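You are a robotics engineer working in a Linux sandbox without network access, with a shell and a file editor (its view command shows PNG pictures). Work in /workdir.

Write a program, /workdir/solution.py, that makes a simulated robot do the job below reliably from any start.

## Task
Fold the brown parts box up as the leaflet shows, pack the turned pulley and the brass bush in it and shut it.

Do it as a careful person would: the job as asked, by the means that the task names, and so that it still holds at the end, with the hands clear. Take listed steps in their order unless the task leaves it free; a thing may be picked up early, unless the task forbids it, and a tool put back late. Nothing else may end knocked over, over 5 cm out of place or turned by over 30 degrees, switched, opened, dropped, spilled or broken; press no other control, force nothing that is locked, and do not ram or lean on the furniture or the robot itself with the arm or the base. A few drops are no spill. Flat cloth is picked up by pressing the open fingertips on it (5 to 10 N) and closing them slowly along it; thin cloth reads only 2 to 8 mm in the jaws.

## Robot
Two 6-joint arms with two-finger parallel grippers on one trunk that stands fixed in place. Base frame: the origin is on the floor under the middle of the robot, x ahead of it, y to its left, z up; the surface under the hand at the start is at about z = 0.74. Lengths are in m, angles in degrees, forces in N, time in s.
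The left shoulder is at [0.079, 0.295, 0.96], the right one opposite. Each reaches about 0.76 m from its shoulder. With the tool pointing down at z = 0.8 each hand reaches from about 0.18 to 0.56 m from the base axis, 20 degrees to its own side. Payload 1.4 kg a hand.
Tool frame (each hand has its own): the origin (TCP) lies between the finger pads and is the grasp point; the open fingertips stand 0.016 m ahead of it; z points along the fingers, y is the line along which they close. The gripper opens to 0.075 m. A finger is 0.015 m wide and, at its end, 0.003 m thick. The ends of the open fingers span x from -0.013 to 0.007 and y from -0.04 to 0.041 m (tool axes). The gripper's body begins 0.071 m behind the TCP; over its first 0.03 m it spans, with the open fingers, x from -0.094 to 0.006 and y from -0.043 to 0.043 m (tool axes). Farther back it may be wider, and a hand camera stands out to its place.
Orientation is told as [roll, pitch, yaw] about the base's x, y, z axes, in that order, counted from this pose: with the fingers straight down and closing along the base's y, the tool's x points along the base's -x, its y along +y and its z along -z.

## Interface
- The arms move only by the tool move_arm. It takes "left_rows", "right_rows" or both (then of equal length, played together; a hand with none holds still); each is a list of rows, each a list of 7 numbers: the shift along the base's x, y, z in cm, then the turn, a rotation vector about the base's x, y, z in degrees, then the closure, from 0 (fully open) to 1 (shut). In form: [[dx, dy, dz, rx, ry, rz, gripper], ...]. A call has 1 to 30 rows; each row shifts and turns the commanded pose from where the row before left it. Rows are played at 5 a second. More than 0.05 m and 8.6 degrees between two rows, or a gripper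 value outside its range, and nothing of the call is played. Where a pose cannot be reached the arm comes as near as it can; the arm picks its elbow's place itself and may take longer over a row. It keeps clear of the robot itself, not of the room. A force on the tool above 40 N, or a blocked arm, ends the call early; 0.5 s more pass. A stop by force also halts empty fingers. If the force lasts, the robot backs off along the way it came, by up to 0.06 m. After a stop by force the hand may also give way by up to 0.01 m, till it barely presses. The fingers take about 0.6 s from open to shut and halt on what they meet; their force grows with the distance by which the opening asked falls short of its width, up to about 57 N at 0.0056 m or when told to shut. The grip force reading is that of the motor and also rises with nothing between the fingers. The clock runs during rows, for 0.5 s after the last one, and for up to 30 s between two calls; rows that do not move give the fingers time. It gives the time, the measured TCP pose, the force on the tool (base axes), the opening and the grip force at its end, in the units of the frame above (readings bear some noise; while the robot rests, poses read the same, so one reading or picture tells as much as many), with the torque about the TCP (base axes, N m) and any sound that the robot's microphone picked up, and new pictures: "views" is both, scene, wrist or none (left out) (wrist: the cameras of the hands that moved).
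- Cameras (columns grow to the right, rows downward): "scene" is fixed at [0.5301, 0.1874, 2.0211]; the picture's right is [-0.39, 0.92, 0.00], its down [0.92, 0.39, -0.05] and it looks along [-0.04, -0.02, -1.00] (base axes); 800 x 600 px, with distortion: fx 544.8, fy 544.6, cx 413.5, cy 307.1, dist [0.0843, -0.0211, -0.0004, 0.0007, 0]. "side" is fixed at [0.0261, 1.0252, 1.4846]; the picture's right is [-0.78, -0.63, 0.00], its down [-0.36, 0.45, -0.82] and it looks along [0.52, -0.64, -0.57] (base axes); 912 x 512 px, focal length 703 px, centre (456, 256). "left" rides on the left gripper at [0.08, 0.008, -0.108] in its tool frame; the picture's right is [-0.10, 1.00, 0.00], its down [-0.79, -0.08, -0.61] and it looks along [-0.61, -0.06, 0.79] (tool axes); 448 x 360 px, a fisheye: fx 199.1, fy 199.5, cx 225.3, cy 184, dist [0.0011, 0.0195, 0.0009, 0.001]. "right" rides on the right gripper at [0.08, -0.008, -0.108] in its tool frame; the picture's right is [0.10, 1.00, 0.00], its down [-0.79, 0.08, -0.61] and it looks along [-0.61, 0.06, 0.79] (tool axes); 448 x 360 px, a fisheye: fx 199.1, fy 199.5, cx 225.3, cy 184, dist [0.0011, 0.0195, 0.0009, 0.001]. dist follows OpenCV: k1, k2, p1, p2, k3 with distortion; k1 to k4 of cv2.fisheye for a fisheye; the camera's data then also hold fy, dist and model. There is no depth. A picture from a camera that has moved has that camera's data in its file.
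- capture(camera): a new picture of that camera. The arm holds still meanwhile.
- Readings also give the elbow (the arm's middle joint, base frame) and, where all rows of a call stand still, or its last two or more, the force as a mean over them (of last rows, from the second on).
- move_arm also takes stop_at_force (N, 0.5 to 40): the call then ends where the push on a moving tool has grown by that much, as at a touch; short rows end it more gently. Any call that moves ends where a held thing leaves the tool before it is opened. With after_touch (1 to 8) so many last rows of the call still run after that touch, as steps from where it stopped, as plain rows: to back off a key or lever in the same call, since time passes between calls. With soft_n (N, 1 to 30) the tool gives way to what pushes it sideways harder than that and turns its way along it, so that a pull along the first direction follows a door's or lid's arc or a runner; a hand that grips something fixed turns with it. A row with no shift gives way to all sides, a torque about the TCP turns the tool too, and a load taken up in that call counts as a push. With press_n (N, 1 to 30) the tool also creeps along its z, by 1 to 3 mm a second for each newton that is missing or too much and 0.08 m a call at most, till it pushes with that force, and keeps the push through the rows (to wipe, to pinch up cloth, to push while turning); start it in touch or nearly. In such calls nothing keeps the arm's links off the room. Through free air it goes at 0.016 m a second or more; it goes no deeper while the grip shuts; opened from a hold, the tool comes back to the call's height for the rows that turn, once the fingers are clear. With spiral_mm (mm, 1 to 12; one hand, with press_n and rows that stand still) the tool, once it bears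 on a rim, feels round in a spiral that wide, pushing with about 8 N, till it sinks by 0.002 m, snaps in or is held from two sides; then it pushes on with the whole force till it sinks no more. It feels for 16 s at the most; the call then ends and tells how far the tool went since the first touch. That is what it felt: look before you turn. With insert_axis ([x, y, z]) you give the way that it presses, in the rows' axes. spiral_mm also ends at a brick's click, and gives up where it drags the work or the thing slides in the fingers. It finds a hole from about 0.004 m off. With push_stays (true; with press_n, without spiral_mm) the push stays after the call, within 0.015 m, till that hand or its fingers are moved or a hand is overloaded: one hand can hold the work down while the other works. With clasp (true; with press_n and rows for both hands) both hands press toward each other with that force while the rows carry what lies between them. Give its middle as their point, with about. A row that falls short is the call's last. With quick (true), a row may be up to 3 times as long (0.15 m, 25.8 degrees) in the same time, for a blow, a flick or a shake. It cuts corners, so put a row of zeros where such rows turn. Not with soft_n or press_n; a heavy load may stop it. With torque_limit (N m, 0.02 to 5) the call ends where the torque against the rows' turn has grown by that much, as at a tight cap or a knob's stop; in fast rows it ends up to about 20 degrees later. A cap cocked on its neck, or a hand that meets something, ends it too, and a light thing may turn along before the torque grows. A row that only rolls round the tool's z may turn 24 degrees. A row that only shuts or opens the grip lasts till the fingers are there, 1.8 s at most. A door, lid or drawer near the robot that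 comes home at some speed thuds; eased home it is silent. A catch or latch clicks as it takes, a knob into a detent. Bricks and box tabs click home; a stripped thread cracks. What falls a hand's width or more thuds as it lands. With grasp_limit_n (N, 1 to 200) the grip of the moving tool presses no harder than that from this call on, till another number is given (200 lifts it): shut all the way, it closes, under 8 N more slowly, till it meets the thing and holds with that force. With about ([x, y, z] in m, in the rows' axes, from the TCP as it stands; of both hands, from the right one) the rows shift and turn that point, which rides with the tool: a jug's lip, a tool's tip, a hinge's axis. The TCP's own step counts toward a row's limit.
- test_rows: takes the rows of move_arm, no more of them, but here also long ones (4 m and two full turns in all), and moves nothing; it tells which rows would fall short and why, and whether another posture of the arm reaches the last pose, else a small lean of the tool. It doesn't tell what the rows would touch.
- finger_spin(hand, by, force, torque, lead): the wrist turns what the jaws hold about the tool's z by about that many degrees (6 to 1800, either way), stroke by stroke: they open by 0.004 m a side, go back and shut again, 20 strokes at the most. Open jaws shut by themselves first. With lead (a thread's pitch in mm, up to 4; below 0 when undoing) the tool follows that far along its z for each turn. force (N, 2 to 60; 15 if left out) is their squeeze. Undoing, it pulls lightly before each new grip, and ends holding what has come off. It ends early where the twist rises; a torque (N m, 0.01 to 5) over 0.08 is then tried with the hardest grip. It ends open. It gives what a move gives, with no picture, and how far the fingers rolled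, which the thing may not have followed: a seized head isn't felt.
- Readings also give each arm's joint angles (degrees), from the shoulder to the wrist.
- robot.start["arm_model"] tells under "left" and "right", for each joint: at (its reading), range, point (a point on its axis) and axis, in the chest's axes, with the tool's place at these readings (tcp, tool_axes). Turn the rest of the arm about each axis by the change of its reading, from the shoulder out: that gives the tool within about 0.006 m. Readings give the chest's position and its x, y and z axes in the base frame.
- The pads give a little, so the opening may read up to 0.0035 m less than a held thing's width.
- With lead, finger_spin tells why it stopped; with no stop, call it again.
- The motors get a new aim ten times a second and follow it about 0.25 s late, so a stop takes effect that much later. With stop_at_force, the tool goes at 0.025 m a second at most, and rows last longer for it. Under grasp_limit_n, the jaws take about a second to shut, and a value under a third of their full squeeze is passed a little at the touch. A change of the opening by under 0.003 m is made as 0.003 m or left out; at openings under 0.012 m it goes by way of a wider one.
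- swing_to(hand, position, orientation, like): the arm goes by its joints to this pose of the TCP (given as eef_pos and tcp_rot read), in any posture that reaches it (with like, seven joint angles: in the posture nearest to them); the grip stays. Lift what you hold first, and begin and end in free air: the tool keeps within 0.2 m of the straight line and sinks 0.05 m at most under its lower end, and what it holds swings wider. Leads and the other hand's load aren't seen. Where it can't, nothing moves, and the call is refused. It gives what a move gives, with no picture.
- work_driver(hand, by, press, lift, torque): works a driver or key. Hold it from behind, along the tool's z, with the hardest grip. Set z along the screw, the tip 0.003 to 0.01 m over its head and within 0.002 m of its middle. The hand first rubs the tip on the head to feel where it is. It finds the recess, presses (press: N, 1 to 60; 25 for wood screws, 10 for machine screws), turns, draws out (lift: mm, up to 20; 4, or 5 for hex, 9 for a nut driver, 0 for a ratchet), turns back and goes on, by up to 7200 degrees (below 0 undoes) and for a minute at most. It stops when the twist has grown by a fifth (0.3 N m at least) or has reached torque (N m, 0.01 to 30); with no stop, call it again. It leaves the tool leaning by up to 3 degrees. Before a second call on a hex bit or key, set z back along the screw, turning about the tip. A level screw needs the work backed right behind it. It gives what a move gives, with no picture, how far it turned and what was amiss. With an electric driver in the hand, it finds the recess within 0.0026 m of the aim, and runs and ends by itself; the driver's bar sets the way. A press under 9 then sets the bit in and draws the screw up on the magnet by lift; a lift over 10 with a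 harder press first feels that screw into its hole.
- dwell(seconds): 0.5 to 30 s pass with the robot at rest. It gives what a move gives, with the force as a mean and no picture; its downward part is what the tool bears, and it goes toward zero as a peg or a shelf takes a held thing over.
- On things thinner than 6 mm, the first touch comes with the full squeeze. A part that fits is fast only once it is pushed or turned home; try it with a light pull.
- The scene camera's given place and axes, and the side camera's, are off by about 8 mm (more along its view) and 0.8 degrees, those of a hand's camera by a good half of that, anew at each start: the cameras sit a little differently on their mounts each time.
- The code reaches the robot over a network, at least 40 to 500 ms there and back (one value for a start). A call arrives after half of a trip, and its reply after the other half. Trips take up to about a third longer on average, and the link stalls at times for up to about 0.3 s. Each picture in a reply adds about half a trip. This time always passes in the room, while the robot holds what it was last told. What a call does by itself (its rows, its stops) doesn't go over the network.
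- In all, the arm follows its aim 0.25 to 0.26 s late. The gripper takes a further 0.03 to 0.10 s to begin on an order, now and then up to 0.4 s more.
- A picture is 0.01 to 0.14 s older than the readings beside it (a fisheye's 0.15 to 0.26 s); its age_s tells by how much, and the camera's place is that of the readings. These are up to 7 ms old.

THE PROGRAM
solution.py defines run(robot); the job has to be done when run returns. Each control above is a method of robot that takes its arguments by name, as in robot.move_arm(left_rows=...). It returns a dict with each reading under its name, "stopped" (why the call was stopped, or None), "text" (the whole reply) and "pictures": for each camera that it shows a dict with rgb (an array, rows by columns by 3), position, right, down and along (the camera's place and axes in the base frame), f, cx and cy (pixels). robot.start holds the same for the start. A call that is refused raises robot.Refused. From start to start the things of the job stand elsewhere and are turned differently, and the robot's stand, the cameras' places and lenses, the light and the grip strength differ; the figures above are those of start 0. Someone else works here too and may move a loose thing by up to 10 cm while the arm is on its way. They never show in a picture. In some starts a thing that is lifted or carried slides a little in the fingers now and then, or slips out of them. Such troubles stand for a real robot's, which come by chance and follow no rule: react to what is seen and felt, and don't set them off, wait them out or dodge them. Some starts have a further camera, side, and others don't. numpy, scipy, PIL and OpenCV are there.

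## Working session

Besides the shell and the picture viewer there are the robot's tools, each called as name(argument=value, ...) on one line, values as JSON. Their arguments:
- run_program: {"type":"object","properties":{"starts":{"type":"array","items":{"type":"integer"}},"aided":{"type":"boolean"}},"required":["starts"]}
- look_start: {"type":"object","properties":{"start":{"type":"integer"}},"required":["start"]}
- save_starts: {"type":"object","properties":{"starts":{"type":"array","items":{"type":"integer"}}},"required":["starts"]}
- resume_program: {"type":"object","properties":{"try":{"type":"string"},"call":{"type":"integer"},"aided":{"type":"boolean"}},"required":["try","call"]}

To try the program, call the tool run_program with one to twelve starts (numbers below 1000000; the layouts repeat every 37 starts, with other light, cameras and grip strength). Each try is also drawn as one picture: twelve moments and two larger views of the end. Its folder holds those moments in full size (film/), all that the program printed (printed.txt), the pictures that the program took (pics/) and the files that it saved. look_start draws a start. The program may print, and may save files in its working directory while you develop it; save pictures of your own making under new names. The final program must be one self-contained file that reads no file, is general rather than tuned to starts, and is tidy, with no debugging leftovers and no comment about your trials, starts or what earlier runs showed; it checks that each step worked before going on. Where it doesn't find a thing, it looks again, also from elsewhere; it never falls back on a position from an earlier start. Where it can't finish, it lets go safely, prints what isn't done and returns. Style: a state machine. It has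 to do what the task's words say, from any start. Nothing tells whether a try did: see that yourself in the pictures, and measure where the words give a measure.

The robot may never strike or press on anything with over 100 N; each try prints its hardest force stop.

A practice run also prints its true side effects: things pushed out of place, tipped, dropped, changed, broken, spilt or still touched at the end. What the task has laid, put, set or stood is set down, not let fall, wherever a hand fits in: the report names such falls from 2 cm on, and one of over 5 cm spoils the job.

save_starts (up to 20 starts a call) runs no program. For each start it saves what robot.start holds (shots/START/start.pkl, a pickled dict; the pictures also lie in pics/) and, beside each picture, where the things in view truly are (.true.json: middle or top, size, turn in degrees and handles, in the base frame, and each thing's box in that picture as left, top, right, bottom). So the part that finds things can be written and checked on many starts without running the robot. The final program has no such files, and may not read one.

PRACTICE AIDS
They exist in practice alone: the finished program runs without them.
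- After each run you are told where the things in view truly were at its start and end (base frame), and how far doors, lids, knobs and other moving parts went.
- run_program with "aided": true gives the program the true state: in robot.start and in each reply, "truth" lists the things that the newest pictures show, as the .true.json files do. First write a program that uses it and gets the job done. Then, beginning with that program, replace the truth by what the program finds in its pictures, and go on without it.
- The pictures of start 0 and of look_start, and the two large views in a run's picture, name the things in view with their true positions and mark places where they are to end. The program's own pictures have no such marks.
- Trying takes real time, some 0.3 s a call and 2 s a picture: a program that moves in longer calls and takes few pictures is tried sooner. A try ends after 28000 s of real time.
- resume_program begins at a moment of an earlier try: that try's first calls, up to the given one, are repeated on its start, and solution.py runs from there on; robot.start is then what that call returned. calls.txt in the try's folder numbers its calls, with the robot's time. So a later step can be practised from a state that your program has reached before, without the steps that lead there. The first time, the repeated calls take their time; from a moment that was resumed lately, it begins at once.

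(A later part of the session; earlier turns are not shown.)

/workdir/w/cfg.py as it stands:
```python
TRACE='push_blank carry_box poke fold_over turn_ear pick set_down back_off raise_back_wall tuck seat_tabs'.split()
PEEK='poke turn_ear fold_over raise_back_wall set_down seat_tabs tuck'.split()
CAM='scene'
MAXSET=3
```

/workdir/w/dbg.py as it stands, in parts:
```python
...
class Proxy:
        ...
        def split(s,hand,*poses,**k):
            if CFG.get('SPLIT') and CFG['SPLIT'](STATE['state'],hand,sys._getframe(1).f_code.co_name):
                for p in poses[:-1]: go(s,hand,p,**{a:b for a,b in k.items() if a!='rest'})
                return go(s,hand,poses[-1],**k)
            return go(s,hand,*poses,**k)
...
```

```bash
cd /workdir; cat src/h_hands.py
```

```text
# ---------------------------------------------------------------- looking and handling

class Hands:
    """What the robot can do at the box and with the parts."""

    def __init__(self, robot):
        self.room = Room()
        self.rig = Rig(robot, self.room)
        self.arms = self.rig.arms
        self.box = Tracker(self.arms)
        self.planner = None
        self.parts, self.packed, self.near_misses = {}, {}, Counter()

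    def go(self, hand, *poses, **options):
        self.rig.move(hand, [in_world(self.box.place, pose) for pose in poses], **options)

    def in_box(self, at):
        return (at - vec(*self.box.place[:2])) @ about_z(self.box.place[2])

    def reaches(self, hand, pose):
        return self.rig.margin_of(hand, in_world(self.box.place, pose)) > -4

    def tip(self, hand, point=TIP):
        return self.in_box(self.arms[hand].measured(point).at)

    def view(self, hand):
        return View(self.rig.picture(hand), self.arms[hand], View.AHEAD[self.room.on_table(View.AHEAD) > 10])

    def fly(self, hand, pose, rest=0):
        self.mind_the_box()
        self.rig.fly(hand, pose, rest)

    def park(self, *hands):
        self.mind_the_box()
        for hand in hands:
            self.rig.park(hand)

    def mind_the_box(self):
        if self.box.place is not None:
            self.rig.clutter = np.vstack([self.box.points(), *(at + 20 * Z for at in self.parts.values())])

    def viewpoint(self, hand, at, tilts=(0, 15, 30), spin=0, lean=0):
        """The pose nearest to a world point that the hand can take."""
        arm = self.arms[hand]
        for near in sorted(at + grid(span(160, 32), span(224, 32), [0]), key=lambda near: norm(near - at)):
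            for tilt in tilts:
                pose = outward(arm, near, tilt, spin, lean, 0)
                if self.rig.margin_of(hand, pose) > 15 and self.rig.apart(hand, pose) > 30:
                    return pose
        raise NoWay(f'the {hand} hand has no room to look')

    def look(self, hand, guesses=({},), at=vec(0, 30, 150)):
        """Finds the box from above a point of it, else from other places, else anywhere on the table."""
        views = []
        for shift in (0, 0, 0), (-60, 0, 50), (0, 0, 110):
            target = placed(self.box.place, [at])[0] + shift
            self.fly(hand, self.viewpoint(hand, np.maximum(target, (0, -np.inf, self.box.points()[:, 2].max() + 50))), 3)
            views.append(self.view(hand))
            if self.box.locate(views[-1], guesses):
                return
        last = self.box.place
        for self.box.place in self.box.search(views + [View(self.rig.picture('scene'))]):
            if any(self.box.locate(view, guesses) for view in views):
                return
        self.box.place = last
        raise Setback('the box does not show as expected')

    def above(self, hand, pose, height):
        """A world pose raised by a height, or by less where the arm's reach ends."""
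        heights = np.linspace(height, .6 * height, 5)
        return raised(pose, max(heights, key=lambda z: min(self.rig.margin_of(hand, raised(pose, z)), 3)))

    def approach(self, hand, pose, height=100, guesses=({},)):
        """Goes above a pose at the box and makes sure that the box is still in its place, unless it is being held."""
        before = self.box.place
        pose = self.above(hand, in_world(before, pose), height)
        self.fly(hand, pose, 3)
        if not self.box.locate(self.view(hand), guesses) and self.tip(other(hand))[2] > WALL_TOP + 10:
            self.look(hand)
            self.fly(hand, pose)
        if distance(self.box.place, before) > 25:
            raise Setback('the box has been moved')

    def hold(self, hand, pose, force=-18 * Z, height=100, guesses=({},)):
        self.approach(hand, pose, height, guesses)
        self.go(hand, raised(pose, 10, step=20), pose._replace(step=5), pose._replace(force=force), rest=1)
        if norm((self.tip(hand) - pose.at) * (.5, .5, 1)) > 14:
            raise Setback(f'the {hand} hand has no hold on the box')

    def withdraw(self, hand, length=70):
        """Takes the force off and draws the fingers back the way they point."""
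        pose = self.arms[hand].aimed()
        self.rig.move(hand, [pose, pose._replace(at=pose.at - length * pose.turn[:, 2], step=15)])

    def let_go(self, hand):
        self.withdraw(hand)
        self.park(hand)

    # -------- moving the box

    def push_blank(self, goal):
        (hand, tilt, spin), way, after = self.planner.push(self.box.place, goal, list(self.parts.values()))
        poses = [outward(self.arms[hand], at, tilt, spin, opening=0)._replace(force=-2.5 * Z, step=10) for at in way]
        before = self.box.place
        self.park(other(hand))
        self.fly(hand, self.above(hand, poses[0], 100), 3)
        if self.box.locate(self.view(hand), calibrate=True) and distance(self.box.place, before) > 12:
            return
        self.rig.move(hand, [raised(poses[0], 12, step=20), raised(poses[0], 0, step=5), *poses], rest=1)
        back = poses[-1]._replace(at=way[-1] + 8 * (way[-2] - way[-1]) / norm(way[-2] - way[-1]))
        self.rig.move(hand, [raised(back, 0), self.above(hand, back, 50)])
        self.box.place, self.box.anchor = after, None
        self.look(hand)

    def carry_box(self, goal):
        hand, sx, flip, places = self.planner.carry(self.box.place, goal)
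        self.park(other(hand))
        self.approach(hand, wall_pinch(sx, flip, 40), 80)
        self.go(hand, wall_pinch(sx, flip, 40))
        self.pinch_card(hand, wall_pinch(sx, flip))
        self.rig.move(hand, [in_world(place, wall_pinch(sx, flip, lift=1)) for place in places[1:]], rest=2)
        self.box.place = places[-1]
        self.go(hand, wall_pinch(sx, flip, 25))
        self.rig.move(hand, [self.above(hand, in_world(self.box.place, wall_pinch(sx, flip, 25)), 60)])
        self.look(hand)

    def pinch_card(self, hand, pose):
        self.go(hand, pose, rest=3)
        if not 1 < self.arms[hand].opening < 4.5:
            raise Setback(f'the {hand} hand has missed the card')

    def bring_to(self, station):
        """Pushes the flat blank, or carries the box by a side, to where both hands can do a stage's work."""
        for _ in range(14):
            if self.planner.suits(station, self.box.place, self.near_misses[station]):
                return
            self.near_misses[station] += distance(self.box.place, self.planner.places[station]) < 70
            walled = all(self.box.angles.get(fold.name, 0) > 70 for fold in SIDES.values())
            (self.carry_box if walled else self.push_blank)(self.planner.places[station])
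        raise Setback('the box does not get to its place')

    # -------- folding

    def poke(self, hand, fold, top, push, grow=0):
        """Lifts a flat panel by its cut edge till the crease keeps it a little off the table."""
        self.go(hand, fold.beyond(11, 12, step=20), fold.beyond(7, 0), fold.beyond(7, 0, force=-3 * Z),
                fold.beyond(0, 0, force=-3 * Z - 2 * fold.out), fold.beyond(0, 0, force=-4 * Z - push * fold.out))
        lead = reached = 0
        for goal in top / 2, top * .8, *[top] * 5:
            poses = [fold.poke(angle, np.interp(angle, [33, 48], [push, 7]), min(1.5, angle / 15) + lead, grow)
                     for angle in sweep(reached, goal, 4)[1:]]
            self.go(hand, *poses, rest=1)
            at = self.tip(hand, poses[-1].point)
            radius, angle = fold.polar(at)
            if radius < fold.length - 15:
                self.go(hand, fold.pose(at + 2 * Z, fold.POKE_LEAN), fold.beyond(25, at[2] + 2, step=12))
                return False
            if angle > top - 2:
                break
            lead, reached = lead + .08 * (goal - angle), goal
        self.rig.wait(4)
        self.go(hand, fold.poke(top, 3, 0, grow), fold.poke(.75 * top, 2, 0, grow), fold.poke(.5 * top, 1, 0, grow),
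                fold.beyond(25, .7 * fold.length * sin(top), step=12))
        return angle > top - 10

    def fold_over(self, hand, fold):
        """Folds a panel from where it is far enough over to spring back to its place, and looks at the result."""
        start = self.box.angles.get(fold.name, 0)
        self.park(hand)
        self.hold(other(hand), fold.holder, fold.holding)
        if start < 25:
            self.approach(hand, fold.beyond(10, 0))
            any(self.poke(hand, fold, 33, fold.thrust + more) for more in (0, 2, 4))
            self.go(hand, fold.beyond(9, 7, fold.lean, step=10), fold.beyond(7, 0, fold.lean, -3 * Z), rest=1)
            start, error = 9, Z * np.clip(self.tip(hand, fold.push(0).point)[2] - .3, -3, 3)
            entry = [fold.beyond(6, 1, fold.lean), fold.push(start, load=0)]
        else:
            entry, error = [fold.push(start, load=0, gap=15)], 0
            self.approach(hand, entry[0], 60)
        angles = np.r_[np.arange(start, 40, 6), np.arange(max(start, 40), fold.end, 8), fold.end]
        self.go(hand, *(pose._replace(at=pose.at + error) for pose in entry + [fold.push(angle, start) for angle in angles]),
                rest=1)
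        self.rig.wait(8)
        self.go(hand, *(fold.push(angle, load=0) for angle in np.linspace(fold.end, .6 * fold.end - 14, 6)))
        self.box.angles[fold.name] = springs_back_to(fold.end)
        self.withdraw(hand)
        self.withdraw(other(hand))
        watcher = other(hand) if fold.end > 120 else hand
        self.park(other(watcher))
        self.look(watcher, between({fold.name: (0, 112)}), fold.hinge - 70 * fold.out + 150 * Z)
        return self.box.angles[fold.name]

    def turn_ear(self, sx, sy):
        """Pinches an ear and turns it past its place, with a new grip if the wrist's range ends; looks at the result."""
        hand, name, holder = SIDE_NAME[sx], ear_name(sx, sy), ear_holder(sx, sy)
        guesses = between({name: (-40, 104)}, 8)
        self.park(hand)
        self.hold(other(hand), holder, -8 * Z, guesses=guesses)
        while (start := self.box.angles[name]) < EAR_IN:
            angles = sweep(start, 148 if sy > 0 else 140, 4)
            counts = {flip: np.cumprod([self.reaches(hand, ear_pinch(sx, sy, angle, flip)) for angle in angles]).sum()
                      for flip in (1, -1)}
            flip = max(counts, key=counts.get)
            end = angles[max(counts[flip] - 1, 0)]
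            rest = springs_back_to(end)
            if rest < start + 5:
                raise Setback(f'the {hand} hand cannot turn the {name}')
            self.approach(hand, ear_pinch(sx, sy, start, flip, 45), 75)
            self.go(hand, ear_pinch(sx, sy, start, flip, 45))
            self.go(other(hand), holder._replace(force=-18 * Z))
            self.pinch_card(hand, ear_pinch(sx, sy, start, flip))
            self.go(hand, *(ear_pinch(sx, sy, angle, flip) for angle in sweep(start, end, 7)), rest=1)
            self.rig.wait(8)
            self.box.angles[name] = rest
            self.go(hand, *(ear_pinch(sx, sy, angle, flip) for angle in sweep(end, rest, 7)),
                    ear_pinch(sx, sy, rest, flip, side=92))
            self.go(hand, ear_pinch(sx, sy, rest, flip, 25, side=90))
            self.go(other(hand), holder)
            self.go(hand, ear_pinch(sx, sy, rest, flip, 25, 50, side=90))
        self.withdraw(other(hand))
        self.park(hand)
        self.approach(other(hand), holder, guesses=guesses)
        return self.box.angles[name]

    # -------- the parts

    def spot_part(self, view, part, middle, reach):
        """The part's place if it shows clearly in this view."""
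        def allowed(points):
            return (self.room.on_table(points) > 5) & (self.room.from_leaflet(points) > 30)

        at, clarity = find_part(view, part, middle, reach, allowed)
        return at if clarity > .37 else None

    def find(self, part):
        """Looks for a part where it was last seen, then over the table's right half and the box."""
        spots = [self.parts[part.name]] if part.name in self.parts else []
        self.park('left')
        for at in spots + [vec(350, -250), vec(520, -200), vec(400, 0), vec(280, -100)]:
            self.fly('right', self.viewpoint('right', at + Z * max(150, self.box.points()[:, 2].max() + 40)), 3)
            found = self.spot_part(self.view('right'), part, at, 170)
            if found is not None:
                self.parts[part.name] = found
                return found
        self.parts.pop(part.name, None)
        raise Setback(f'the {part.name} is nowhere to be seen')

    def inside(self, at):
        return bool(np.all(abs(self.in_box(at)[:2]) < (75, 45)))

    def grip_in_box(self, part):
        """The pose, if there is one, in which the fingers fit between a part, the walls and the other part."""
        at, opening = self.in_box(self.parts[part.name]), part.flange + 10
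        for heading, room in (0, 54 - abs(at[1] - 2)), (90, 88 - abs(at[0])):
            pose = part_in_box(part, at, heading=heading)._replace(opening=opening)
            tips = at + np.outer((-.5, .5), pose.turn[:, 1] * opening)
            if room > opening / 2 + 17 and all(norm(tips - taken).min() > 36 for taken in self.packed.values()):
                return in_world(self.box.place, pose)
        return None

    def grip_for(self, part, tilts):
        """The first tilt with which the open fingers reach a part, and the pose that is clearest of other things."""
        at = self.parts[part.name]
        if self.inside(at) and (pose := self.grip_in_box(part)):
            return PACKING_TILT, pose
        others = np.vstack([self.box.points(), *(place for name, place in self.parts.items() if name != part.name)])
        for tilt in tilts:
            poses = [Pose(at + part.grip * Z, pointing(azimuth(self.arms['right'], at) + spin, tilt=tilt), FULL_OPENING, step=8)
                     for spin in (0, 25, -25, 50, -50, 80, -80)]
            poses = [pose for pose in poses if min(self.rig.margin_of('right', raised(pose, z)) for z in (0, 60)) > 5]
            if poses:
                return tilt, max(poses, key=lambda pose: min(45, *(
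                    norm(others - pose.at - y * pose.turn[:, 1]).min() for y in (-42, 42))))
        raise Setback(f'the {part.name} is out of reach')

    def come_down(self, pose, height):
        """Stops above a world pose, and gives the pose to aim at in order to arrive there."""
        above = raised(pose, height, step=12)
        self.rig.move('right', [above], rest=1)
        return shifted(pose, *np.clip(above.at - self.arms['right'].measured().at, -5, 5) * (1, 1, 0))

    def pick(self, part, tilts):
        self.find(part)
        for _ in range(4):
            tilt, pose = self.grip_for(part, tilts)
            self.fly('right', raised(pose, 60), 3)
            found = self.spot_part(self.view('right'), part, pose.at, 130)
            if found is not None and norm(found - self.parts[part.name]) < 9:
                break
            self.find(part)
        else:
            raise Setback(f'the {part.name} does not stay in its place')
        pose = self.come_down(pose, 20)
        self.rig.move('right', [pose], rest=1)
        self.rig.move('right', [pose._replace(opening=0)], rest=4, grasp_limit_n=20)
        self.rig.move('right', [pose._replace(opening=0)], rest=1, grasp_limit_n=200)
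        if abs(self.arms['right'].opening - part.width) > 5 and abs(self.arms['right'].opening - part.flange) > 3:
            raise Setback(f'the fingers have missed the {part.name}')
        self.rig.carrying = True
        del self.parts[part.name]
        return tilt, pose._replace(opening=0)

    def set_down(self, part, start, end, height):
        """Carries the held part from one world pose to another at a height, and lets it go there."""
        arm = self.arms['right']
        self.rig.move('right', [raised(start, height, step=15)])
        self.rig.move('right', [raised(end, height + start.at[2] - end.at[2], step=25)], rest=1)
        if arm.opening < part.width - 8:
            raise Dropped(f'the {part.name} has slipped out of the fingers')
        end = self.come_down(end, 15)
        self.rig.move('right', [end._replace(force=-1.5 * Z, step=4)], rest=1)
        self.rig.carrying = False
        opening = arm.opening + 12
        self.rig.move('right', [end._replace(opening=opening)], rest=2)
        self.rig.move('right', [raised(end, height, opening=opening, step=15)])
        self.parts[part.name] = end.at * (1, 1, 0)

    def put_aside(self, part, area):
        tilt, start = self.pick(part, (PACKING_TILT, 5, 25, -10, 35, -20, -28))
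        spot = self.planner.spot(area, start.at, tilt, self.parts.values())
        self.set_down(part, start, outward(self.arms['right'], spot + part.grip * Z, tilt, opening=0), 30)
```

```bash
cd /workdir; w/sm 6; D=runs/091_start11 W=200 w/oo 75
```

```text
091_start11 last check push 4 carry 5 seat 1 FAIL 9 741 1753.4 real 990 s cpu 107 s
    740 check SETBACK the lid does not stay shut @ check:1993 >bw3 l29 fl45
091_start14 last place push 9 carry 0 seat 0 FAIL 1 125 215.8 real 154 s cpu 33 s
    97 place SETBACK there is no way to push the blank @ place:1757 bring_to:1460 push_blank:1423 push:1282 >[255.0 260.0 -0.6]
    106 place SETBACK there is no way to push the blank @ place:1757 bring_to:1460 push_blank:1423 push:1282 >
    115 place SETBACK there is no way to push the blank @ place:1757 bring_to:1460 push_blank:1423 push:1282 >
    124 place SETBACK there is no way to push the blank @ place:1757 bring_to:1460 push_blank:1423 push:1282 >
091_start24 last check push 3 carry 4 seat 2 FAIL 0 592 1423.0 real 836 s cpu 73 s
    53 clear STOPPED stopped in row 1 (right hand): the held thing left the tool 
091_start29 last back_wall push 3 carry 5 seat 1 FAIL 0 499 1192.7 real 677 s cpu 69 s
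    470 back_wall TEXT left hand out of reach, approached as far as the arm can: row 6 (row 6: the arm would meet the robot's body; short by 0.006 m and 1.0 degrees) 
    471 back_wall SETBACK the left arm fell short @ back_wall:1905 go:1336 move:890 play:878 >
    475 back_wall TEXT left hand out of reach, approached as far as the arm can: row 5 (row 5: the arm would meet the robot's body; short by 0.006 m and 0.0 degrees) 
    478 back_wall TEXT left hand out of reach, approached as far as the arm can: row 2 (row 2: the arm would meet the robot's body; short by 0.016 m and 1.0 degrees) 
    488 back_wall TEXT left hand out of reach, approached as far as the arm can: row 6 (row 6: the arm would meet the robot's body; short by 0.006 m and 1.0 degrees) 
    489 back_wall SETBACK the left arm fell short @ back_wall:1905 go:1336 move:890 play:878 >
    493 back_wall TEXT left hand out of reach, approached as far as the arm can: row 5 (row 5: the arm would meet the robot's body; short by 0.004 m and 0.0 degrees) 
    496 back_wall TEXT left hand out of reach, approached as far as the arm can: row 2 (row 2: the arm would meet the robot's body; short by 0.014 m and 1.0 degrees) 
    498 back_wall TEXT left hand out of reach, approached as far as the arm can: row 1 (row 1: the arm would meet the robot's body; short by 0.021 m and 5.0 degrees) 
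    499 back_wall REFUSED swing_to it found no way there; nothing moved 
    499 back_wall CRASH Traceback (most recent call last): 
091_start32 last check push 5 carry 5 seat 1 FAIL 2 591 1347.4 real 793 s cpu 79 s
091_start34 last front_wall push 9 carry 4 seat 0 FAIL 6 424 941.1 real 586 s cpu 66 s
    54 clear SETBACK the fingers have missed the bush @ clear:1751 put_aside:1640 pick:1619 >p[575.0 -262.0 8.0] b[447.0 -108.0 9.0]
    396 front_wall SETBACK the right hand cannot reach [ 473. -182. 100.] @ front_wall:1807 fly:1352 fly:929 joints_for:365 >
    410 front_wall SETBACK the right hand cannot reach [ 474. -183. 100.] @ front_wall:1807 fly:1352 fly:929 joints_for:365 >rbe83
    423 front_wall SETBACK the right hand cannot reach [ 473. -183. 100.] @ front_wall:1807 fly:1352 fly:929 joints_for:365 >
== runs/091_start11
411 locate v81 r OK m92 c0.00 s0.00 [283.4 -8.2 -89.3] mv [-2.0 -1.5 -0.1] err [-7.6 -5.2 -0.3] | lw97 | T lw102 > fold_over lw102
412 fold_over right right wing
418 poke right right wing 33 9 > poke rw7
438 locate v84 l OK m104 c0.00 s0.00 [283.5 -3.9 -89.5] mv [-2.1 1.8 0.4] err [-7.5 -0.9 -0.6] | rw97 | T rw101 > fold_over rw101
439 ===== flap
439 carry_box [355.0 -65.0 0.0]
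449 fold_over left flap
455 poke left flap 33 14 > poke [362.0 -63.0 0.3] fl11
474 locate v89 l OK m156 c0.00 s0.00 [354.2 -65.5 0.1] mv [0.6 -0.1 0.4] err [-6.8 -2.5 -0.3] | fl50 | T fl51 > fold_over fl51
475 ===== back_wall
488 raise_back_wall > raise_back_wall [361.0 -59.0 0.0] tilt8 bw22 l83 fl48
499 locate v92 l OK m106 c0.07 s0.00 [351.5 -64.4 1.3] mv [-2.2 2.1 1.8] err [-9.5 -6.4 0.9] | bw38 | T bw4
499 ===== pack
502 locate v93 r OK m82 c0.07 s0.00 [353.8 -61.3 -0.0] mv [2.3 3.1 -1.3] err [-7.2 -3.3 -0.4]
505 spot v94 pulley OK 0.78 [579.9 -278.4] err [-10.1 -4.4]
505 pick pulley (15,5,22)
508 spot v95 pulley OK 0.77 [581.1 -278.6] err [-8.9 -4.6]
510 spot v96 pulley OK 0.79 [581.7 -278.1] err [-8.3 -4.1]
514 set_down pulley [580.5 -273.6 4.0] [317.8 -58.3 7.0] 80 > set_down rbe81 bw4 l45 p[324.0 -56.0 11.0]
524 spot v97 pulley OK 0.73 [316.5 -60.0] err [-7.5 -4.0]
527 locate v98 r OK m88 c0.12 s0.00 [353.7 -60.1 -0.1] mv [-0.0 1.2 -0.1] err [-7.3 -2.1 -0.3]
530 spot v99 bush OK 0.40 [328.6 -357.8] err [-9.4 -3.8]
530 pick bush (15,5,22)
533 spot v100 bush OK 0.42 [329.2 -358.1] err [-8.8 -4.1]
535 spot v101 bush OK 0.70 [328.7 -358.5] err [-9.3 -4.5]
539 set_down bush [333.1 -355.0 8.5] [383.7 -57.1 11.5] 80 > set_down p[324.0 -56.0 11.0] b[391.0 -50.0 12.0]
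549 spot v102 bush OK 0.58 [384.7 -53.8] err [-6.3 -3.8]
549 ===== shut
552 locate v103 l OK m105 c0.19 s0.00 [352.1 -60.5 0.8] mv [-1.7 -0.4 0.9] err [-8.9 -2.5 0.6] | bw31 | T bw4
555 locate v104 r OK m145 c0.08 s0.01 [354.3 -60.0 0.0] mv [2.2 0.5 -0.8] err [-6.7 -2.0 -0.4]
556 raise_back_wall > raise_back_wall l82 fl51
565 tuck > tuck [364.0 -79.0 0.5] rbe82 bw-0 l16
580 ===== check
582 locate v105 l FAIL m119 c0.05 s0.17 [354.3 -60.0 0.0] mv [0.0 0.0 0.0] err [-10.7 15.0 -1.2] | bw89 l91 | T bw2 l22
584 locate v106 l FAIL m210 c0.05 s0.15 [354.3 -60.0 0.0] mv [0.0 0.0 0.0] err [-10.7 15.0 -1.2] | bw89 l91 | T bw2 l22
586 locate v107 l OK m182 c0.05 s0.03 [356.5 -76.8 0.9] mv [2.3 -16.8 0.9] err [-8.5 -1.8 -0.3] | bw8 l14 | T bw2 l22
586 ===== shut
589 locate v108 l OK m140 c0.05 s0.12 [355.1 -78.5 0.2] mv [-1.4 -1.7 -0.7] err [-9.9 -3.5 -1.1] | bw4 l19 | T bw2 l22
592 locate v109 r OK m119 c0.09 s0.01 [357.8 -76.9 0.8] mv [2.6 1.7 0.6] err [-7.2 -1.9 -0.4]
593 raise_back_wall > raise_back_wall [365.0 -74.0 1.1] bw4 l35
602 tuck > tuck [359.0 -88.0 -3.7] bw0 l16
617 ===== check
619 locate v110 l OK m149 c0.05 s0.11 [348.9 -90.7 -4.5] mv [-8.8 -13.9 -5.3] err [-10.1 -2.7 -0.9] | bw5 l19 | T bw2 l22
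619 ===== shut
622 locate v111 l FAIL m67 c0.09 s0.27 [348.9 -90.7 -4.5] mv [0.0 0.0 0.0] err [-10.1 -2.7 -0.9] | bw5 l19 | T bw2 l22
624 locate v112 l FAIL m231 c0.05 s0.15 [348.9 -90.7 -4.5] mv [0.0 0.0 0.0] err [-10.1 -2.7 -0.9] | bw5 l19 | T bw2 l22
626 locate v113 l OK m192 c0.06 s0.12 [349.9 -90.1 -4.0] mv [0.9 0.6 0.5] err [-9.1 -2.1 -0.4] | bw7 l16 | T bw2 l22
629 locate v114 r OK m113 c0.10 s0.00 [349.8 -90.3 -4.4] mv [-0.0 -0.2 -0.4] err [-9.2 -2.3 -0.9]
630 raise_back_wall > raise_back_wall bw4 l34
639 tuck > tuck [350.0 -102.0 -9.0] bw0 l15
654 ===== check
656 locate v115 l OK m109 c0.05 s0.11 [340.2 -105.9 -9.5] mv [-9.6 -15.6 -5.1] err [-9.8 -3.9 -0.6] | bw10 l15 | T bw3 l22
656 ===== shut
659 locate v116 l OK m113 c0.05 s0.14 [340.3 -104.4 -9.5] mv [0.1 1.5 -0.0] err [-9.7 -2.4 -0.6] | bw8 l19 | T bw3 l22
659 carry_box [355.0 -65.0 0.0]
662 locate v117 r OK m72 c0.08 s0.00 [343.1 -102.4 -9.4] mv [2.7 2.1 0.2] err [-6.9 -0.4 -0.5]
669 locate v118 r FAIL m94 c0.06 s0.15 [355.0 -65.0 0.0] mv [0.0 0.0 0.0] err [-4.0 3.0 -0.8]
671 locate v119 r OK m143 c0.07 s0.05 [351.6 -70.9 0.5] mv [-3.4 -5.9 0.5] err [-7.4 -2.9 -0.3]
674 locate v120 r OK m133 c0.09 s0.00 [352.4 -70.6 0.6] mv [0.8 0.3 0.1] err [-6.6 -2.6 -0.2]
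675 raise_back_wall > raise_back_wall [359.0 -68.0 0.8] bw4 l34
684 tuck > tuck [354.0 -86.0 -3.2] bw0 l30
699 ===== check
701 locate v121 l FAIL m113 c0.06 s0.16 [352.4 -70.6 0.6] mv [0.0 0.0 0.0] err [-0.6 12.4 3.6] | bw89 l91 | T bw4 l26
703 locate v122 l OK m207 c0.05 s0.15 [344.3 -86.6 -3.3] mv [-8.1 -16.0 -3.9] err [-8.7 -3.6 -0.3] | bw10 l16 | T bw4 l26
703 ===== shut
706 locate v123 l FAIL m116 c0.06 s0.22 [344.3 -86.6 -3.3] mv [0.0 0.0 0.0] err [-8.7 -3.6 -0.3] | bw10 l16 | T bw4 l26
708 locate v124 l OK m221 c0.05 s0.15 [344.4 -87.1 -3.3] mv [0.1 -0.5 -0.0] err [-8.6 -4.1 -0.3] | bw11 l15 | T bw4 l26
711 locate v125 r OK m88 c0.10 s0.00 [345.0 -84.9 -3.4] mv [0.6 2.1 -0.1] err [-8.0 -1.9 -0.5]
712 raise_back_wall > raise_back_wall [353.0 -83.0 -3.0] l85 fl61 rw85
721 tuck > tuck [354.0 -96.0 -3.5] wt81 l37
736 ===== check
738 locate v126 l FAIL m104 c0.06 s0.21 [345.0 -84.9 -3.4] mv [0.0 0.0 0.0] err [-9.0 11.1 -0.0] | bw89 l91 | T bw3 l29
740 locate v127 l OK m212 c0.06 s0.13 [344.1 -100.9 -3.5] mv [-0.8 -15.9 -0.1] err [-9.9 -4.9 -0.1] | bw15 l12 | T bw3 l29
740 SETBACK the lid does not stay shut @ enter:1678 check:1993 > setback bw3 l29 fl45
741 END setbacks {'shut': 5} real 990 s cpu 107 s

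13:58
```

```bash
cd /workdir; awk '$1>=474 && $1<=500' runs/091_start11/out.txt | cut -c1-220; echo; awk '/===== back_wall/,/===== pack/' runs/091_start24/out.txt | cut -c1-200; ls runs/091_start11 | head -50; sed -n 1,200p w/dbg.py
```

```text
 474 1149.8  locate v89 l OK  m156 c0.00 s0.00 [354.2 -65.5 0.1] mv [0.6 -0.1 0.4] err [-6.8 -2.5 -0.3] | fl50 | T fl51
 475 1149.8  TRUE fold_over   fl51
 475 1149.8 ===== back_wall
 478 1158.1 locate v90 r OK  m151 c0.00 s0.00 [354.7 -66.4 0.0] mv [0.5 -0.9 -0.0] err [-6.3 -3.4 -0.4]
 481 1164.4 locate v91 l OK  m154 c0.01 s0.02 [353.7 -66.4 -0.5] mv [-1.1 -0.0 -0.5] err [-7.3 -3.4 -0.9]
 488 1187.6 raise_back_wall
 492 1197.1  TRUE raise_back_wall [361.0 -59.0 0.0] tilt8 bw22 l83 fl48
 499 1218.9 locate v92 l OK  m106 c0.07 s0.00 [351.5 -64.4 1.3] mv [-2.2 2.1 1.8] err [-9.5 -6.4 0.9] | bw38 | T bw4
 499 1218.9 ===== pack

 483 1177.9 ===== back_wall
 486 1186.5 locate v86 r OK  m128 c0.01 s0.00 [355.4 -65.8 -0.0] mv [-0.4 -1.0 -0.0] err [-2.6 10.2 1.5]
 489 1193.2 locate v87 l OK  m148 c0.01 s0.00 [354.6 -65.4 -0.5] mv [-0.8 0.4 -0.4] err [-3.4 10.6 0.9]
 496 1217.9 raise_back_wall
 500 1227.7  TRUE raise_back_wall [359.0 -73.0 -1.4]  wt82 iw97 bw81 l8
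 507 1249.9 locate v88 l OK  m177 c0.00 s0.00 [355.2 -63.8 -0.6] mv [0.6 1.6 -0.1] err [-3.8 9.2 1.0] | bw40 | T bw39
 507 1249.9 ===== pack
calls.txt
film
film.png
out.txt
pics
printed.txt
prog_used.txt
s_0.pkl
s_102.pkl
s_104.pkl
s_106.pkl
s_108.pkl
s_11.pkl
s_110.pkl
s_112.pkl
s_115.pkl
s_117.pkl
s_119.pkl
s_121.pkl
s_123.pkl
s_125.pkl
s_128.pkl
s_131.pkl
s_151.pkl
s_155.pkl
s_158.pkl
s_178.pkl
s_179.pkl
s_182.pkl
s_189.pkl
s_192.pkl
s_195.pkl
s_207.pkl
s_221.pkl
s_225.pkl
s_228.pkl
s_241.pkl
s_246.pkl
s_249.pkl
s_261.pkl
s_274.pkl
s_278.pkl
s_281.pkl
s_29.pkl
s_294.pkl
s_297.pkl
s_300.pkl
s_307.pkl
s_310.pkl
s_313.pkl
"""dev harness: logs, truth comparison, checkpoints"""
import sys,os,pickle,time,shutil,json,traceback,functools
import numpy as np, cv2
import prog
from prog import *
CFG={}
exec(open('/workdir/w/cfg.py').read(),CFG)
OUT=None; STATE=dict(calls=0,time=0.,truth={},depth=0,job=None,nview=0)
SHORT={'left side':'ls','right side':'rs','left front ear':'lfe','right front ear':'rfe','left back ear':'lbe','right back ear':'rbe','front wall':'fw','wall top':'wt','inner wall':'iw','back wall':'bw','lid':'l','flap':'fl','left wing':'lw','right wing':'rw'}
TRUE={'flap':'lid flap','left wing':'left lid wing','right wing':'right lid wing'}
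def log(*a):
    OUT.write('%4d %6.1f '%(STATE['calls'],STATE['time'])+' '*STATE['depth']+' '.join(fmt(x) for x in a)+'\n'); OUT.flush()
def fmt(x):
    if isinstance(x,np.ndarray): return '['+' '.join('%.1f'%v for v in x.ravel()[:9])+']'
    if isinstance(x,(float,np.floating)): return '%.1f'%x
    if isinstance(x,Fold): return x.name
    if isinstance(x,Part): return x.name
    if isinstance(x,Pose): return fmt(x.at)
    if isinstance(x,dict): return ' '.join('%s%.0f'%(SHORT.get(k,k),v) for k,v in x.items() if abs(v)>1.5)
    if isinstance(x,list) and len(x)>3: return '[..%d]'%len(x)
    if isinstance(x,(tuple,list)): return '('+','.join(fmt(v) for v in x)+')'
    return str(x)
def true_place(T):
    b=T.get('brown parts box')
    if not b: return None
    c=np.array(b['centre'][:2]); y=np.radians(b['yaw'])
    P=[T['brown parts box '+n]['centre'][:2] for n in ('lid','inner wall','back wall','wall top','front wall','lid flap') if 'brown parts box '+n in T]+[c]
    P=np.array(P); yaw=b['yaw']
    if len(P)>2:
        u,s,v=np.linalg.svd(P-P.mean(0)); Y_=v[0]
        if Y_@np.array([-np.sin(y),np.cos(y)])<0: Y_=-Y_
        y2=np.degrees(np.arctan2(-Y_[0],Y_[1]))
        if abs(wrap(y2-yaw))<.7: yaw=y2
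    return np.r_[c*1e3,yaw]
def true_angles(T):
    return {n:T['brown parts box '+TRUE.get(n,n)]['now'] for n in SHORT if 'brown parts box '+TRUE.get(n,n) in T}
def true_parts(T):
    return {k:np.array(T[n]['centre'])*1e3-TABLE_TOP for k,n in (('pulley','turned pulley'),('bush','brass bush')) if n in T}
class Proxy:
    def __init__(s,r): s.r=r; s.start=r.start; s.Refused=r.Refused; s.aided='truth' in r.start
    def __getattr__(s,name):
        def call(**k):
            STATE['calls']+=1
            try: rep=getattr(s.r,name)(**k)
            except s.r.Refused as e:
                log('REFUSED',name,e); raise
            STATE['time']=rep.get('time',STATE['time']); STATE['reply']=rep
            if name=='capture' and 'truth' in rep: STATE['truth']={t['name']:t for t in rep['truth']}
            if rep.get('stopped'): log('STOPPED',rep['stopped'])
            for line in rep['text'].splitlines():
                if line.startswith('heard') or 'out of reach' in line: log('TEXT',line[:200])
            return rep
        return call
def peek(label='',cam='scene'):
    job=STATE['job']; r=job.rig.robot
    if not r.aided and cam=='scene' : return
    if cam=='side' and CFG.get('NOSIDE'): cam='scene'
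    r.capture(camera=cam); T=STATE['truth']
    if T:
        now=dict(true_angles(T)); old=STATE.setdefault('shown',{}); new={k:v for k,v in now.items() if abs(v-old.get(k,0))>=1}; old.update(new)
        tp=true_place(T); tilt=T.get('brown parts box',{}).get('tilt'); moved=tp is not None and distance(tp,STATE.get('shownplace',tp+9))>1.4
        if moved: STATE['shownplace']=tp
        log('TRUE',label,tp if moved else '','tilt%d'%tilt if tilt else '',' '.join('%s%.0f'%(SHORT[k],v) for k,v in new.items()),*[k[0]+fmt(v) for k,v in true_parts(T).items() if STATE['state'] in('pack','clear')])
def traced(cls,name,after=None,quiet=False):
    f=getattr(cls,name)
    @functools.wraps(f)
    def g(self,*a,**k):
        if not quiet: log(name,*a)
        STATE['depth']+=1
        try:
            res=f(self,*a,**k)
            if after: after(self,res,*a,**k)
            return res
        finally: STATE['depth']-=1
    setattr(cls,name,g)
def save_view(view,**extra):
    STATE['nview']+=1
    lens={k:v for k,v in view.lens.items() if k!='rgb'}
    pickle.dump(dict(lens=lens,png=cv2.imencode('.png',view.lens['rgb'][...,::-1])[1],arm=view.arm,table=[t.astype(np.int16) for t in view.table],truth=getattr(view,'truth',None),**extra),open('v%03d.pkl'%STATE['nview'],'wb'))
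    return 'v%d'%STATE['nview']
def checkpoint():
    s,state=STATE['job'],STATE['state']
    robot,s.rig.robot=s.rig.robot,None; views,s.views=s.views,(s.views if state in('survey','calibrate','clear') else [])
    pickle.dump((s,state,STATE['calls']),open('s_%d.pkl'%(STATE['calls']),'wb')); s.rig.robot,s.views=robot,views
def install():
    vi=View.__init__
    def view_init(s,*a,**k): vi(s,*a,**k); s.truth=STATE['truth']; s.table=a[2:]
    View.__init__=view_init
    fe=prog.fit_edges
    def fit(*a,**k): STATE['fit']=fe(*a,**k); return STATE['fit']
    prog.fit_edges=fit
    lo=Tracker.locate
    def locate(s,view,guesses=({},),calibrate=False):
        before=s.place; n=save_view(view,place=s.place,angles=dict(s.angles),guesses=guesses,calibrate=calibrate,spread=s.spread.copy(),kind='box'); t=time.process_time(); les=sum(s.lessons.values())
        ok=lo(s,view,guesses,calibrate); f=STATE['fit']; T=view.truth; tp=true_place(T) if T else None
        d=lambda a,b: vec(*(a-b)[:2],wrap(a[2]-b[2]))
        log('locate',n,view.arm.hand[0],'OK' if ok else 'FAIL','L'*(sum(s.lessons.values())-les),'m%d c%.2f s%.2f'%(f.matched,f.conflict,f.spill),s.place,'mv',d(s.place,before),*(('err',d(s.place,tp)) if tp is not None else ()),
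            *(('|',{k:s.angles.get(k,0) for k in guesses[0]}) if guesses[0] else ()),*(('| T',{k:true_angles(T).get(k,999) for k in guesses[0]}) if T and guesses[0] else ()))
        if STATE['state'] not in('survey','calibrate','clear'): checkpoint()
        return ok
    Tracker.locate=locate
    sp=Hands.spot_part
    fp=prog.find_part
    def find_part_(*a,**k): STATE['part']=fp(*a,**k); return STATE['part']
    prog.find_part=find_part_
    def spot_part(s,view,part,*a,**k):
        at=sp(s,view,part,*a,**k); n=save_view(view,kind='part',part=part.name,args=a); tp=true_parts(view.truth or {}).get(part.name); best,cl=STATE['part'][:2]
        log('spot',n,part,'OK' if at is not None else 'none','%.2f'%cl,best[:2],*(('err',(best-tp)[:2]) if tp is not None else ()))
        return at
    Hands.spot_part=spot_part
    for name in CFG.get('TRACE',()):
        if hasattr(Job,name): traced(Job,name,after=(lambda s,res,*a,n=name,**k: peek(n)) if name in CFG.get('PEEK',()) else None)
    if CFG.get('GO'):
        def after(s,res,hand,*poses,**k):
            if STATE.get('state') in CFG['GO']:
                p=poses[-1]; r=STATE['reply']
                log('go',hand[0],p.at,'miss',s.tip(hand,p.point)-p.at,*(('rot',turn_of(about_z(-s.box.place[2])@s.arms[hand].measured().turn@p.turn.T)) if CFG.get('ROT') else ()),'op',s.arms[hand].opening,'/%.0f'%r[hand+'_finger_force'],'F',np.array(r[hand+'_contact_force'])@about_z(s.box.place[2]))
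                if STATE.get('state') in CFG.get('PEEKGO',()): peek(cam=CFG.get('CAM','scene'))
        traced(Job,'go',after=after,quiet=True)
        go=Job.go
        def split(s,hand,*poses,**k):
            if CFG.get('SPLIT') and CFG['SPLIT'](STATE['state'],hand,sys._getframe(1).f_code.co_name):
                for p in poses[:-1]: go(s,hand,p,**{a:b for a,b in k.items() if a!='rest'})
                return go(s,hand,poses[-1],**k)
            return go(s,hand,*poses,**k)
        Job.go=split
    en=Job.enter
    def enter(s,state):
        STATE['state']=state; STATE['depth']=0
        checkpoint(); robot=s.rig.robot
        log('=====',state)
        if state==CFG.get('STOP'): peek('stop'); return 'done'
        try: return en(s,state)
        except (Setback,robot.Refused) as e:
            tb=traceback.extract_tb(e.__traceback__)
            log('SETBACK',e,'@',' '.join('%s:%d'%(f.name,f.lineno) for f in tb if f.filename.endswith('prog.py'))); peek('setback',CFG.get('CAM','scene'))
            if sum(s.setbacks.values())>=CFG.get('MAXSET',99): return 'done'
            raise
    Job.enter=enter
    if 'patch' in CFG: CFG['patch'](sys.modules[__name__])
def run(robot):
    global OUT
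    OUT=open('out.txt','w'); shutil.copy('/workdir/w/prog.py','prog_used.txt'); install(); t0=time.time()
    robot=Proxy(robot); STATE['truth']={t['name']:t for t in robot.start.get('truth',[])}; STATE['time']=robot.start.get('time',0)
    if CFG.get('RESUME'):
        job,state,STATE['calls']=pickle.load(open(CFG['RESUME'],'rb')); job.rig.robot=robot; state=CFG.get('STATE') or state
        if 'left_tcp_rot' in robot.start:
            for arm in job.arms.values(): arm.read(robot.start)
        job.__dict__.setdefault('near_misses',Counter()); job.box.__dict__.setdefault('foreign',.08)
        if job.planner: job.planner=Planner(job.rig,job.room)
    else: job,state=Job(robot),'survey'
    STATE['job']=job; STATE['state']=state
    try:
        if 'script' in CFG: CFG['script'](job,sys.modules[__name__])
        else: job.run(state)
    except Exception: log('CRASH',traceback.format_exc()); print(traceback.format_exc()[-400:])
    log('END setbacks',str(dict(job.setbacks)),'real %.0f s cpu %.0f s'%(time.time()-t0,time.process_time()))
def load_view(path):
    d=pickle.load(open(path,'rb')); d['view']=View(dict(d['lens'],rgb=cv2.imdecode(d['png'],1)[...,::-1]),d['arm'],*d.get('table',())); return d
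```

```bash
cd /workdir; cat > w/cfg.py <<'E'
TRACE='push_blank carry_box poke fold_over turn_ear pick set_down back_off raise_back_wall tuck seat_tabs'.split()
PEEK='raise_back_wall'.split()
CAM='scene'
MAXSET=1
GO=['back_wall']; PEEKGO=['back_wall']
SPLIT=lambda state,hand,fn: state=='back_wall' and hand=='left'
STOP='pack'
RESUME='/workdir/runs/091_start11/s_475.pkl'
E
./build; sed -n 475,500p runs/091_start11/calls.txt | cut -c1-200
```

```text
475 1151.1 s capture
476 1154.4 s move_arm
477 1158.1 s move_arm
478 1158.3 s capture
479 1161.5 s move_arm
480 1164.4 s move_arm
481 1164.7 s capture
482 1167.8 s move_arm
483 1169.6 s move_arm
484 1174.6 s move_arm
485 1181.3 s dwell
486 1184.7 s move_arm
487 1185.8 s move_arm
488 1187.6 s move_arm
489 1189.3 s move_arm
490 1192.3 s move_arm
491 1197.1 s move_arm
492 1197.3 s capture
493 1204.2 s dwell
494 1207.2 s move_arm
495 1209.1 s move_arm
496 1211.7 s move_arm
497 1214.4 s move_arm
498 1218.9 s move_arm
499 1219.1 s capture
500 1223.3 s move_arm
```

resume_program(try="091_start11", call=475, aided=true)

```text
start 11: the program ran to its end; ended at 1260 s after 87 calls; force stops 0; side effects: none; picture: runs/092_start11/film.png
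truly, at the start (base frame, m): brown parts box middle [0.454, 0.127, 0.741], turned -170.0 degrees; turned pulley middle [0.592, -0.205, 0.748], turned 77.0 degrees; brown parts box inside top [0.454, 0.126, 0.743], turned -170.0 degrees; brass bush middle [0.383, -0.175, 0.749], turned -36.0 degrees; brown parts box right side middle [0.335, 0.106, 0.741], turned to -0.0 degrees (shut 90.0, open 0.0); brown parts box right front ear middle [0.32, 0.193, 0.741], turned to -0.0 degrees (shut 90.0, open 0.0); brown parts box right back ear middle [0.351, 0.02, 0.741], turned to 0.0 degrees (shut 90.0, open 0.0); brown parts box front wall middle [0.438, 0.217, 0.741], turned to -0.0 degrees (shut 90.0, open 0.0); brown parts box back wall middle [0.47, 0.038, 0.741], turned to -0.0 degrees (shut 90.0, open 0.0); brown parts box wall top middle [0.433, 0.249, 0.741], turned to -0.0 degrees (shut 90.0, open 0.0); brown parts box right lid wing middle [0.379, -0.068, 0.741], turned to 0.0 degrees (shut 90.0, open 0.0); brown parts box inner wall middle [0.427, 0.28, 0.741], turned to -0.0 degrees (shut 90.0, open 0.0); brown parts box lid flap middle [0.499, -0.126, 0.741], turned to -0.0 degrees (shut 90.0, open 0.0); brown parts box lid middle [0.485, -0.046, 0.741], turned to -0.0 degrees (shut 90.0, open 0.0); brown parts box left side middle [0.573, 0.148, 0.741], turned to -0.0 degrees (shut 90.0, open 0.0); brown parts box left front ear middle [0.558, 0.235, 0.741], turned to -0.0 degrees (shut 90.0, open 0.0)
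truly, at the end (base frame, m): brown parts box middle [0.361, -0.055, 0.741], turned 0.0 degrees; turned pulley middle [0.59, -0.274, 0.748], turned 119.0 degrees; brown parts box inside top [0.361, -0.054, 0.743], turned 0.0 degrees; brass bush middle [0.338, -0.354, 0.749], turned -87.0 degrees; brown parts box left lid wing middle [0.278, 0.088, 0.809], turned to 101.3 degrees (shut 90.0, open 0.0); brown parts box lid flap middle [0.361, 0.136, 0.859], turned to 49.7 degrees (shut 90.0, open 0.0); brown parts box left back ear middle [0.298, 0.004, 0.771], turned to 87.3 degrees (shut 90.0, open 0.0); brown parts box left side middle [0.269, -0.055, 0.771], turned to 89.6 degrees (shut 90.0, open 0.0); brown parts box lid middle [0.361, 0.102, 0.793], turned to 38.5 degrees (shut 90.0, open 0.0); brown parts box left front ear middle [0.298, -0.114, 0.771], turned to 89.6 degrees (shut 90.0, open 0.0); brown parts box wall top middle [0.361, -0.114, 0.8], turned to 80.6 degrees (shut 90.0, open 0.0); brown parts box back wall middle [0.361, 0.035, 0.746], turned to 9.3 degrees (shut 90.0, open 0.0); brown parts box inner wall middle [0.361, -0.11, 0.772], turned to 98.6 degrees (shut 90.0, open 0.0); brown parts box right lid wing middle [0.443, 0.088, 0.809], turned to 101.3 degrees (shut 90.0, open 0.0); brown parts box right back ear middle [0.424, 0.007, 0.771], turned to 82.2 degrees (shut 90.0, open 0.0); brown parts box front wall middle [0.361, -0.117, 0.771], turned to 89.6 degrees (shut 90.0, open 0.0)
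truly, parts that move: brown parts box right side turns from 90 (shut) to 0 (open) degrees: -0 at the start, -0 to 147.5 on the way, 88.7 at the end; brown parts box right front ear turns from 90 (shut) to 0 (open) degrees: -0 at the start, -29.8 to 140 on the way, 89.6 at the end; brown parts box right back ear turns from 90 (shut) to 0 (open) degrees: 0 at the start, -29.7 to 147.9 on the way, 82.2 at the end; brown parts box front wall turns from 90 (shut) to 0 (open) degrees: -0 at the start, -1.2 to 90.4 on the way, 89.6 at the end; brown parts box back wall turns from 90 (shut) to 0 (open) degrees: -0 at the start, -1.4 to 26.9 on the way, 9.3 at the end; brown parts box wall top turns from 90 (shut) to 0 (open) degrees: -0 at the start, -0 to 97.5 on the way, 80.6 at the end; brown parts box right lid wing turns from 90 (shut) to 0 (open) degrees: 0 at the start, 0 to 170.1 on the way, 101.3 at the end; brown parts box inner wall turns from 90 (shut) to 0 (open) degrees: -0 at the start, -0 to 110.2 on the way, 98.6 at the end
The box is folded, packed and shut.
```

```bash
cd /workdir; W=200 w/oo 75
```

```text
== runs/092_start11

475 ===== back_wall
479 go r [0.0 -57.5 61.0] miss [-2.3 -2.0 -1.7] op 0.0 /38 F [0.1 -0.9 13.0] > [361.0 -63.0 0.5] ls90 rs90 lfe90 rfe90 lbe87 rbe78 fw90 wt80 iw99 lw101
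483 go l [-12.9 283.4 61.6] miss [-3.4 1.6 -2.5] op 30.0 /0 F [-0.0 0.4 0.3] > fl51
485 go l [0.0 252.2 24.8] miss [-6.2 2.9 -1.8] op 30.0 /0 F [-0.3 0.2 1.3] > rw101
487 go l [0.0 252.2 24.8] miss [-3.1 1.2 -0.7] op 2.2 /50 F [-2.2 1.9 4.4] > fl49
489 go l [0.0 245.3 57.5] miss [-3.6 0.8 -1.7] op 2.2 /50 F [-0.5 -1.2 -2.5] > tilt1 l4
491 go l [0.0 232.8 88.6] miss [-2.6 2.3 -4.1] op 2.2 /50 F [-0.6 -0.3 -2.5] > tilt2 l8 fl50
493 go l [0.0 222.7 106.0] miss [-2.4 4.6 -5.1] op 2.2 /50 F [2.1 1.0 -2.1] > [362.0 -62.0 0.2] tilt3 l10 fl52
495 go l [0.0 204.4 130.0] miss [-3.3 8.2 -5.2] op 2.2 /50 F [-1.7 2.3 -1.1] > tilt5 rs89 l13 fl53
497 go l [0.0 185.1 148.6] miss [-1.8 11.4 -4.4] op 2.2 /50 F [-1.2 2.3 -0.6] > tilt6 l16 fl54
499 go l [0.0 166.3 162.6] miss [-2.0 12.2 -2.8] op 2.2 /50 F [-0.8 2.9 -0.9] > tilt7 l25 fl52
501 go l [0.0 151.8 171.1] miss [-1.4 12.5 -1.7] op 2.2 /50 F [-1.9 3.5 -1.5] > [362.0 -60.0 0.0] tilt7 l30 fl50
503 go l [0.0 136.7 178.3] miss [-1.0 12.4 -0.5] op 2.2 /50 F [-0.6 3.1 -0.7] > tilt8 l36 fl47
506 go l [0.0 136.7 178.3] miss [-1.8 13.1 0.3] op 2.2 /50 F [-2.6 3.2 -1.0] > tilt8 
508 go l [0.0 151.8 171.1] miss [-1.3 11.6 1.4] op 2.2 /50 F [0.7 -1.0 0.6] > tilt8 l33 fl48
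510 go l [0.0 166.3 162.6] miss [-1.8 11.2 0.0] op 2.2 /50 F [1.5 -0.2 1.0] > tilt7 l30
512 go l [0.0 185.1 148.6] miss [-2.6 10.5 -0.7] op 2.2 /50 F [-0.2 -1.5 1.1] > [361.0 -58.0 -0.0] tilt7 l26 fl50
514 go l [0.0 204.4 130.0] miss [-2.9 9.0 -2.1] op 2.2 /50 F [1.2 -0.4 1.0] > tilt5 l22
516 go l [0.0 222.7 106.0] miss [-2.5 6.6 -2.8] op 2.2 /50 F [-0.3 0.6 0.5] > tilt3 l18
518 go l [0.0 222.7 106.0] miss [0.7 1.9 -1.4] op 30.2 /0 F [1.5 -1.5 -0.1] > tilt3 fl49
520 go l [-12.9 234.6 152.8] miss [1.0 2.4 -1.4] op 30.2 /0 F [0.3 -1.4 -0.1] > tilt3 rbe80
521 raise_back_wall
523 go l [0.0 273.4 6.3] miss [-1.0 3.4 -1.7] op 0.0 /37 F [-0.2 0.7 0.7] > tilt2 
525 go l [0.0 218.4 6.3] miss [-0.4 2.6 -2.2] op 0.0 /37 F [2.3 -0.1 -1.2] > tilt1 bw7
527 go l [0.0 212.3 34.5] miss [1.2 -0.0 -2.6] op 0.0 /37 F [-0.6 -0.5 -0.9] > tilt1 bw9 l19
529 go l [0.0 202.8 58.8] miss [0.3 1.2 -3.8] op 0.0 /37 F [0.1 0.3 -0.4] > tilt1 bw12 l22
531 go l [0.0 189.8 81.4] miss [-0.5 1.8 -4.4] op 0.0 /38 F [0.1 0.6 -1.9] > tilt2 bw16 l26
533 go l [0.0 173.5 101.8] miss [-0.8 1.6 -3.8] op 0.0 /37 F [0.6 0.3 -0.9] > tilt3 bw20 l31
535 go l [0.0 154.6 119.2] miss [-1.1 4.0 -4.7] op 0.0 /37 F [-0.0 1.9 -1.0] > tilt5 bw22 l36
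537 go l [0.0 135.6 132.0] miss [-1.0 6.5 -5.2] op 0.0 /37 F [-0.1 1.3 -2.2] > tilt7 bw23 l44
539 go l [0.0 114.9 141.7] miss [-2.2 7.1 -5.6] op 0.0 /37 F [-1.8 2.1 -1.5] > tilt8 rfe91 bw25 l53
541 go l [0.0 92.9 148.2] miss [-1.9 6.5 -3.6] op 0.0 /37 F [-3.5 2.5 0.4] > tilt10 bw27 l63
543 go l [0.0 70.2 151.3] miss [-1.9 3.7 0.1] op 0.0 /37 F [-2.0 2.8 0.3] > tilt9 rfe90 l76 > raise_back_wall tilt9 
547 go l [0.0 91.0 148.6] miss [-0.3 4.8 -3.6] op 0.0 /38 F [1.8 -0.5 -0.9] > tilt10 bw22 l72
549 go l [0.0 116.1 141.3] miss [0.1 3.8 -4.0] op 0.0 /37 F [1.4 0.0 -0.1] > tilt10 bw18 l62
551 go l [0.0 139.5 129.7] miss [-0.3 2.7 -3.9] op 0.0 /38 F [0.0 0.0 0.3] > tilt10 bw15 l52
553 go l [0.0 161.2 113.7] miss [0.4 3.0 -2.3] op 0.0 /37 F [-0.8 0.3 0.8] > [361.0 -56.0 0.0] tilt7 bw12 l44
555 go l [0.0 189.6 85.7] miss [-1.4 2.5 -2.0] op 0.0 /37 F [0.2 0.5 0.2] > tilt7 bw11 l42
561 locate v3 l OK m124 c0.04 s0.00 [350.1 -60.4 0.8] mv [-3.4 6.6 1.2] err [-10.9 -5.4 0.8] | bw41 | T bw9
561 ===== pack > stop rbe82 bw9 l38 p[590.0 -274.0 8.0] b[338.0 -354.0 9.0]
562 END setbacks {} real 98 s cpu 10 s

14:07
```

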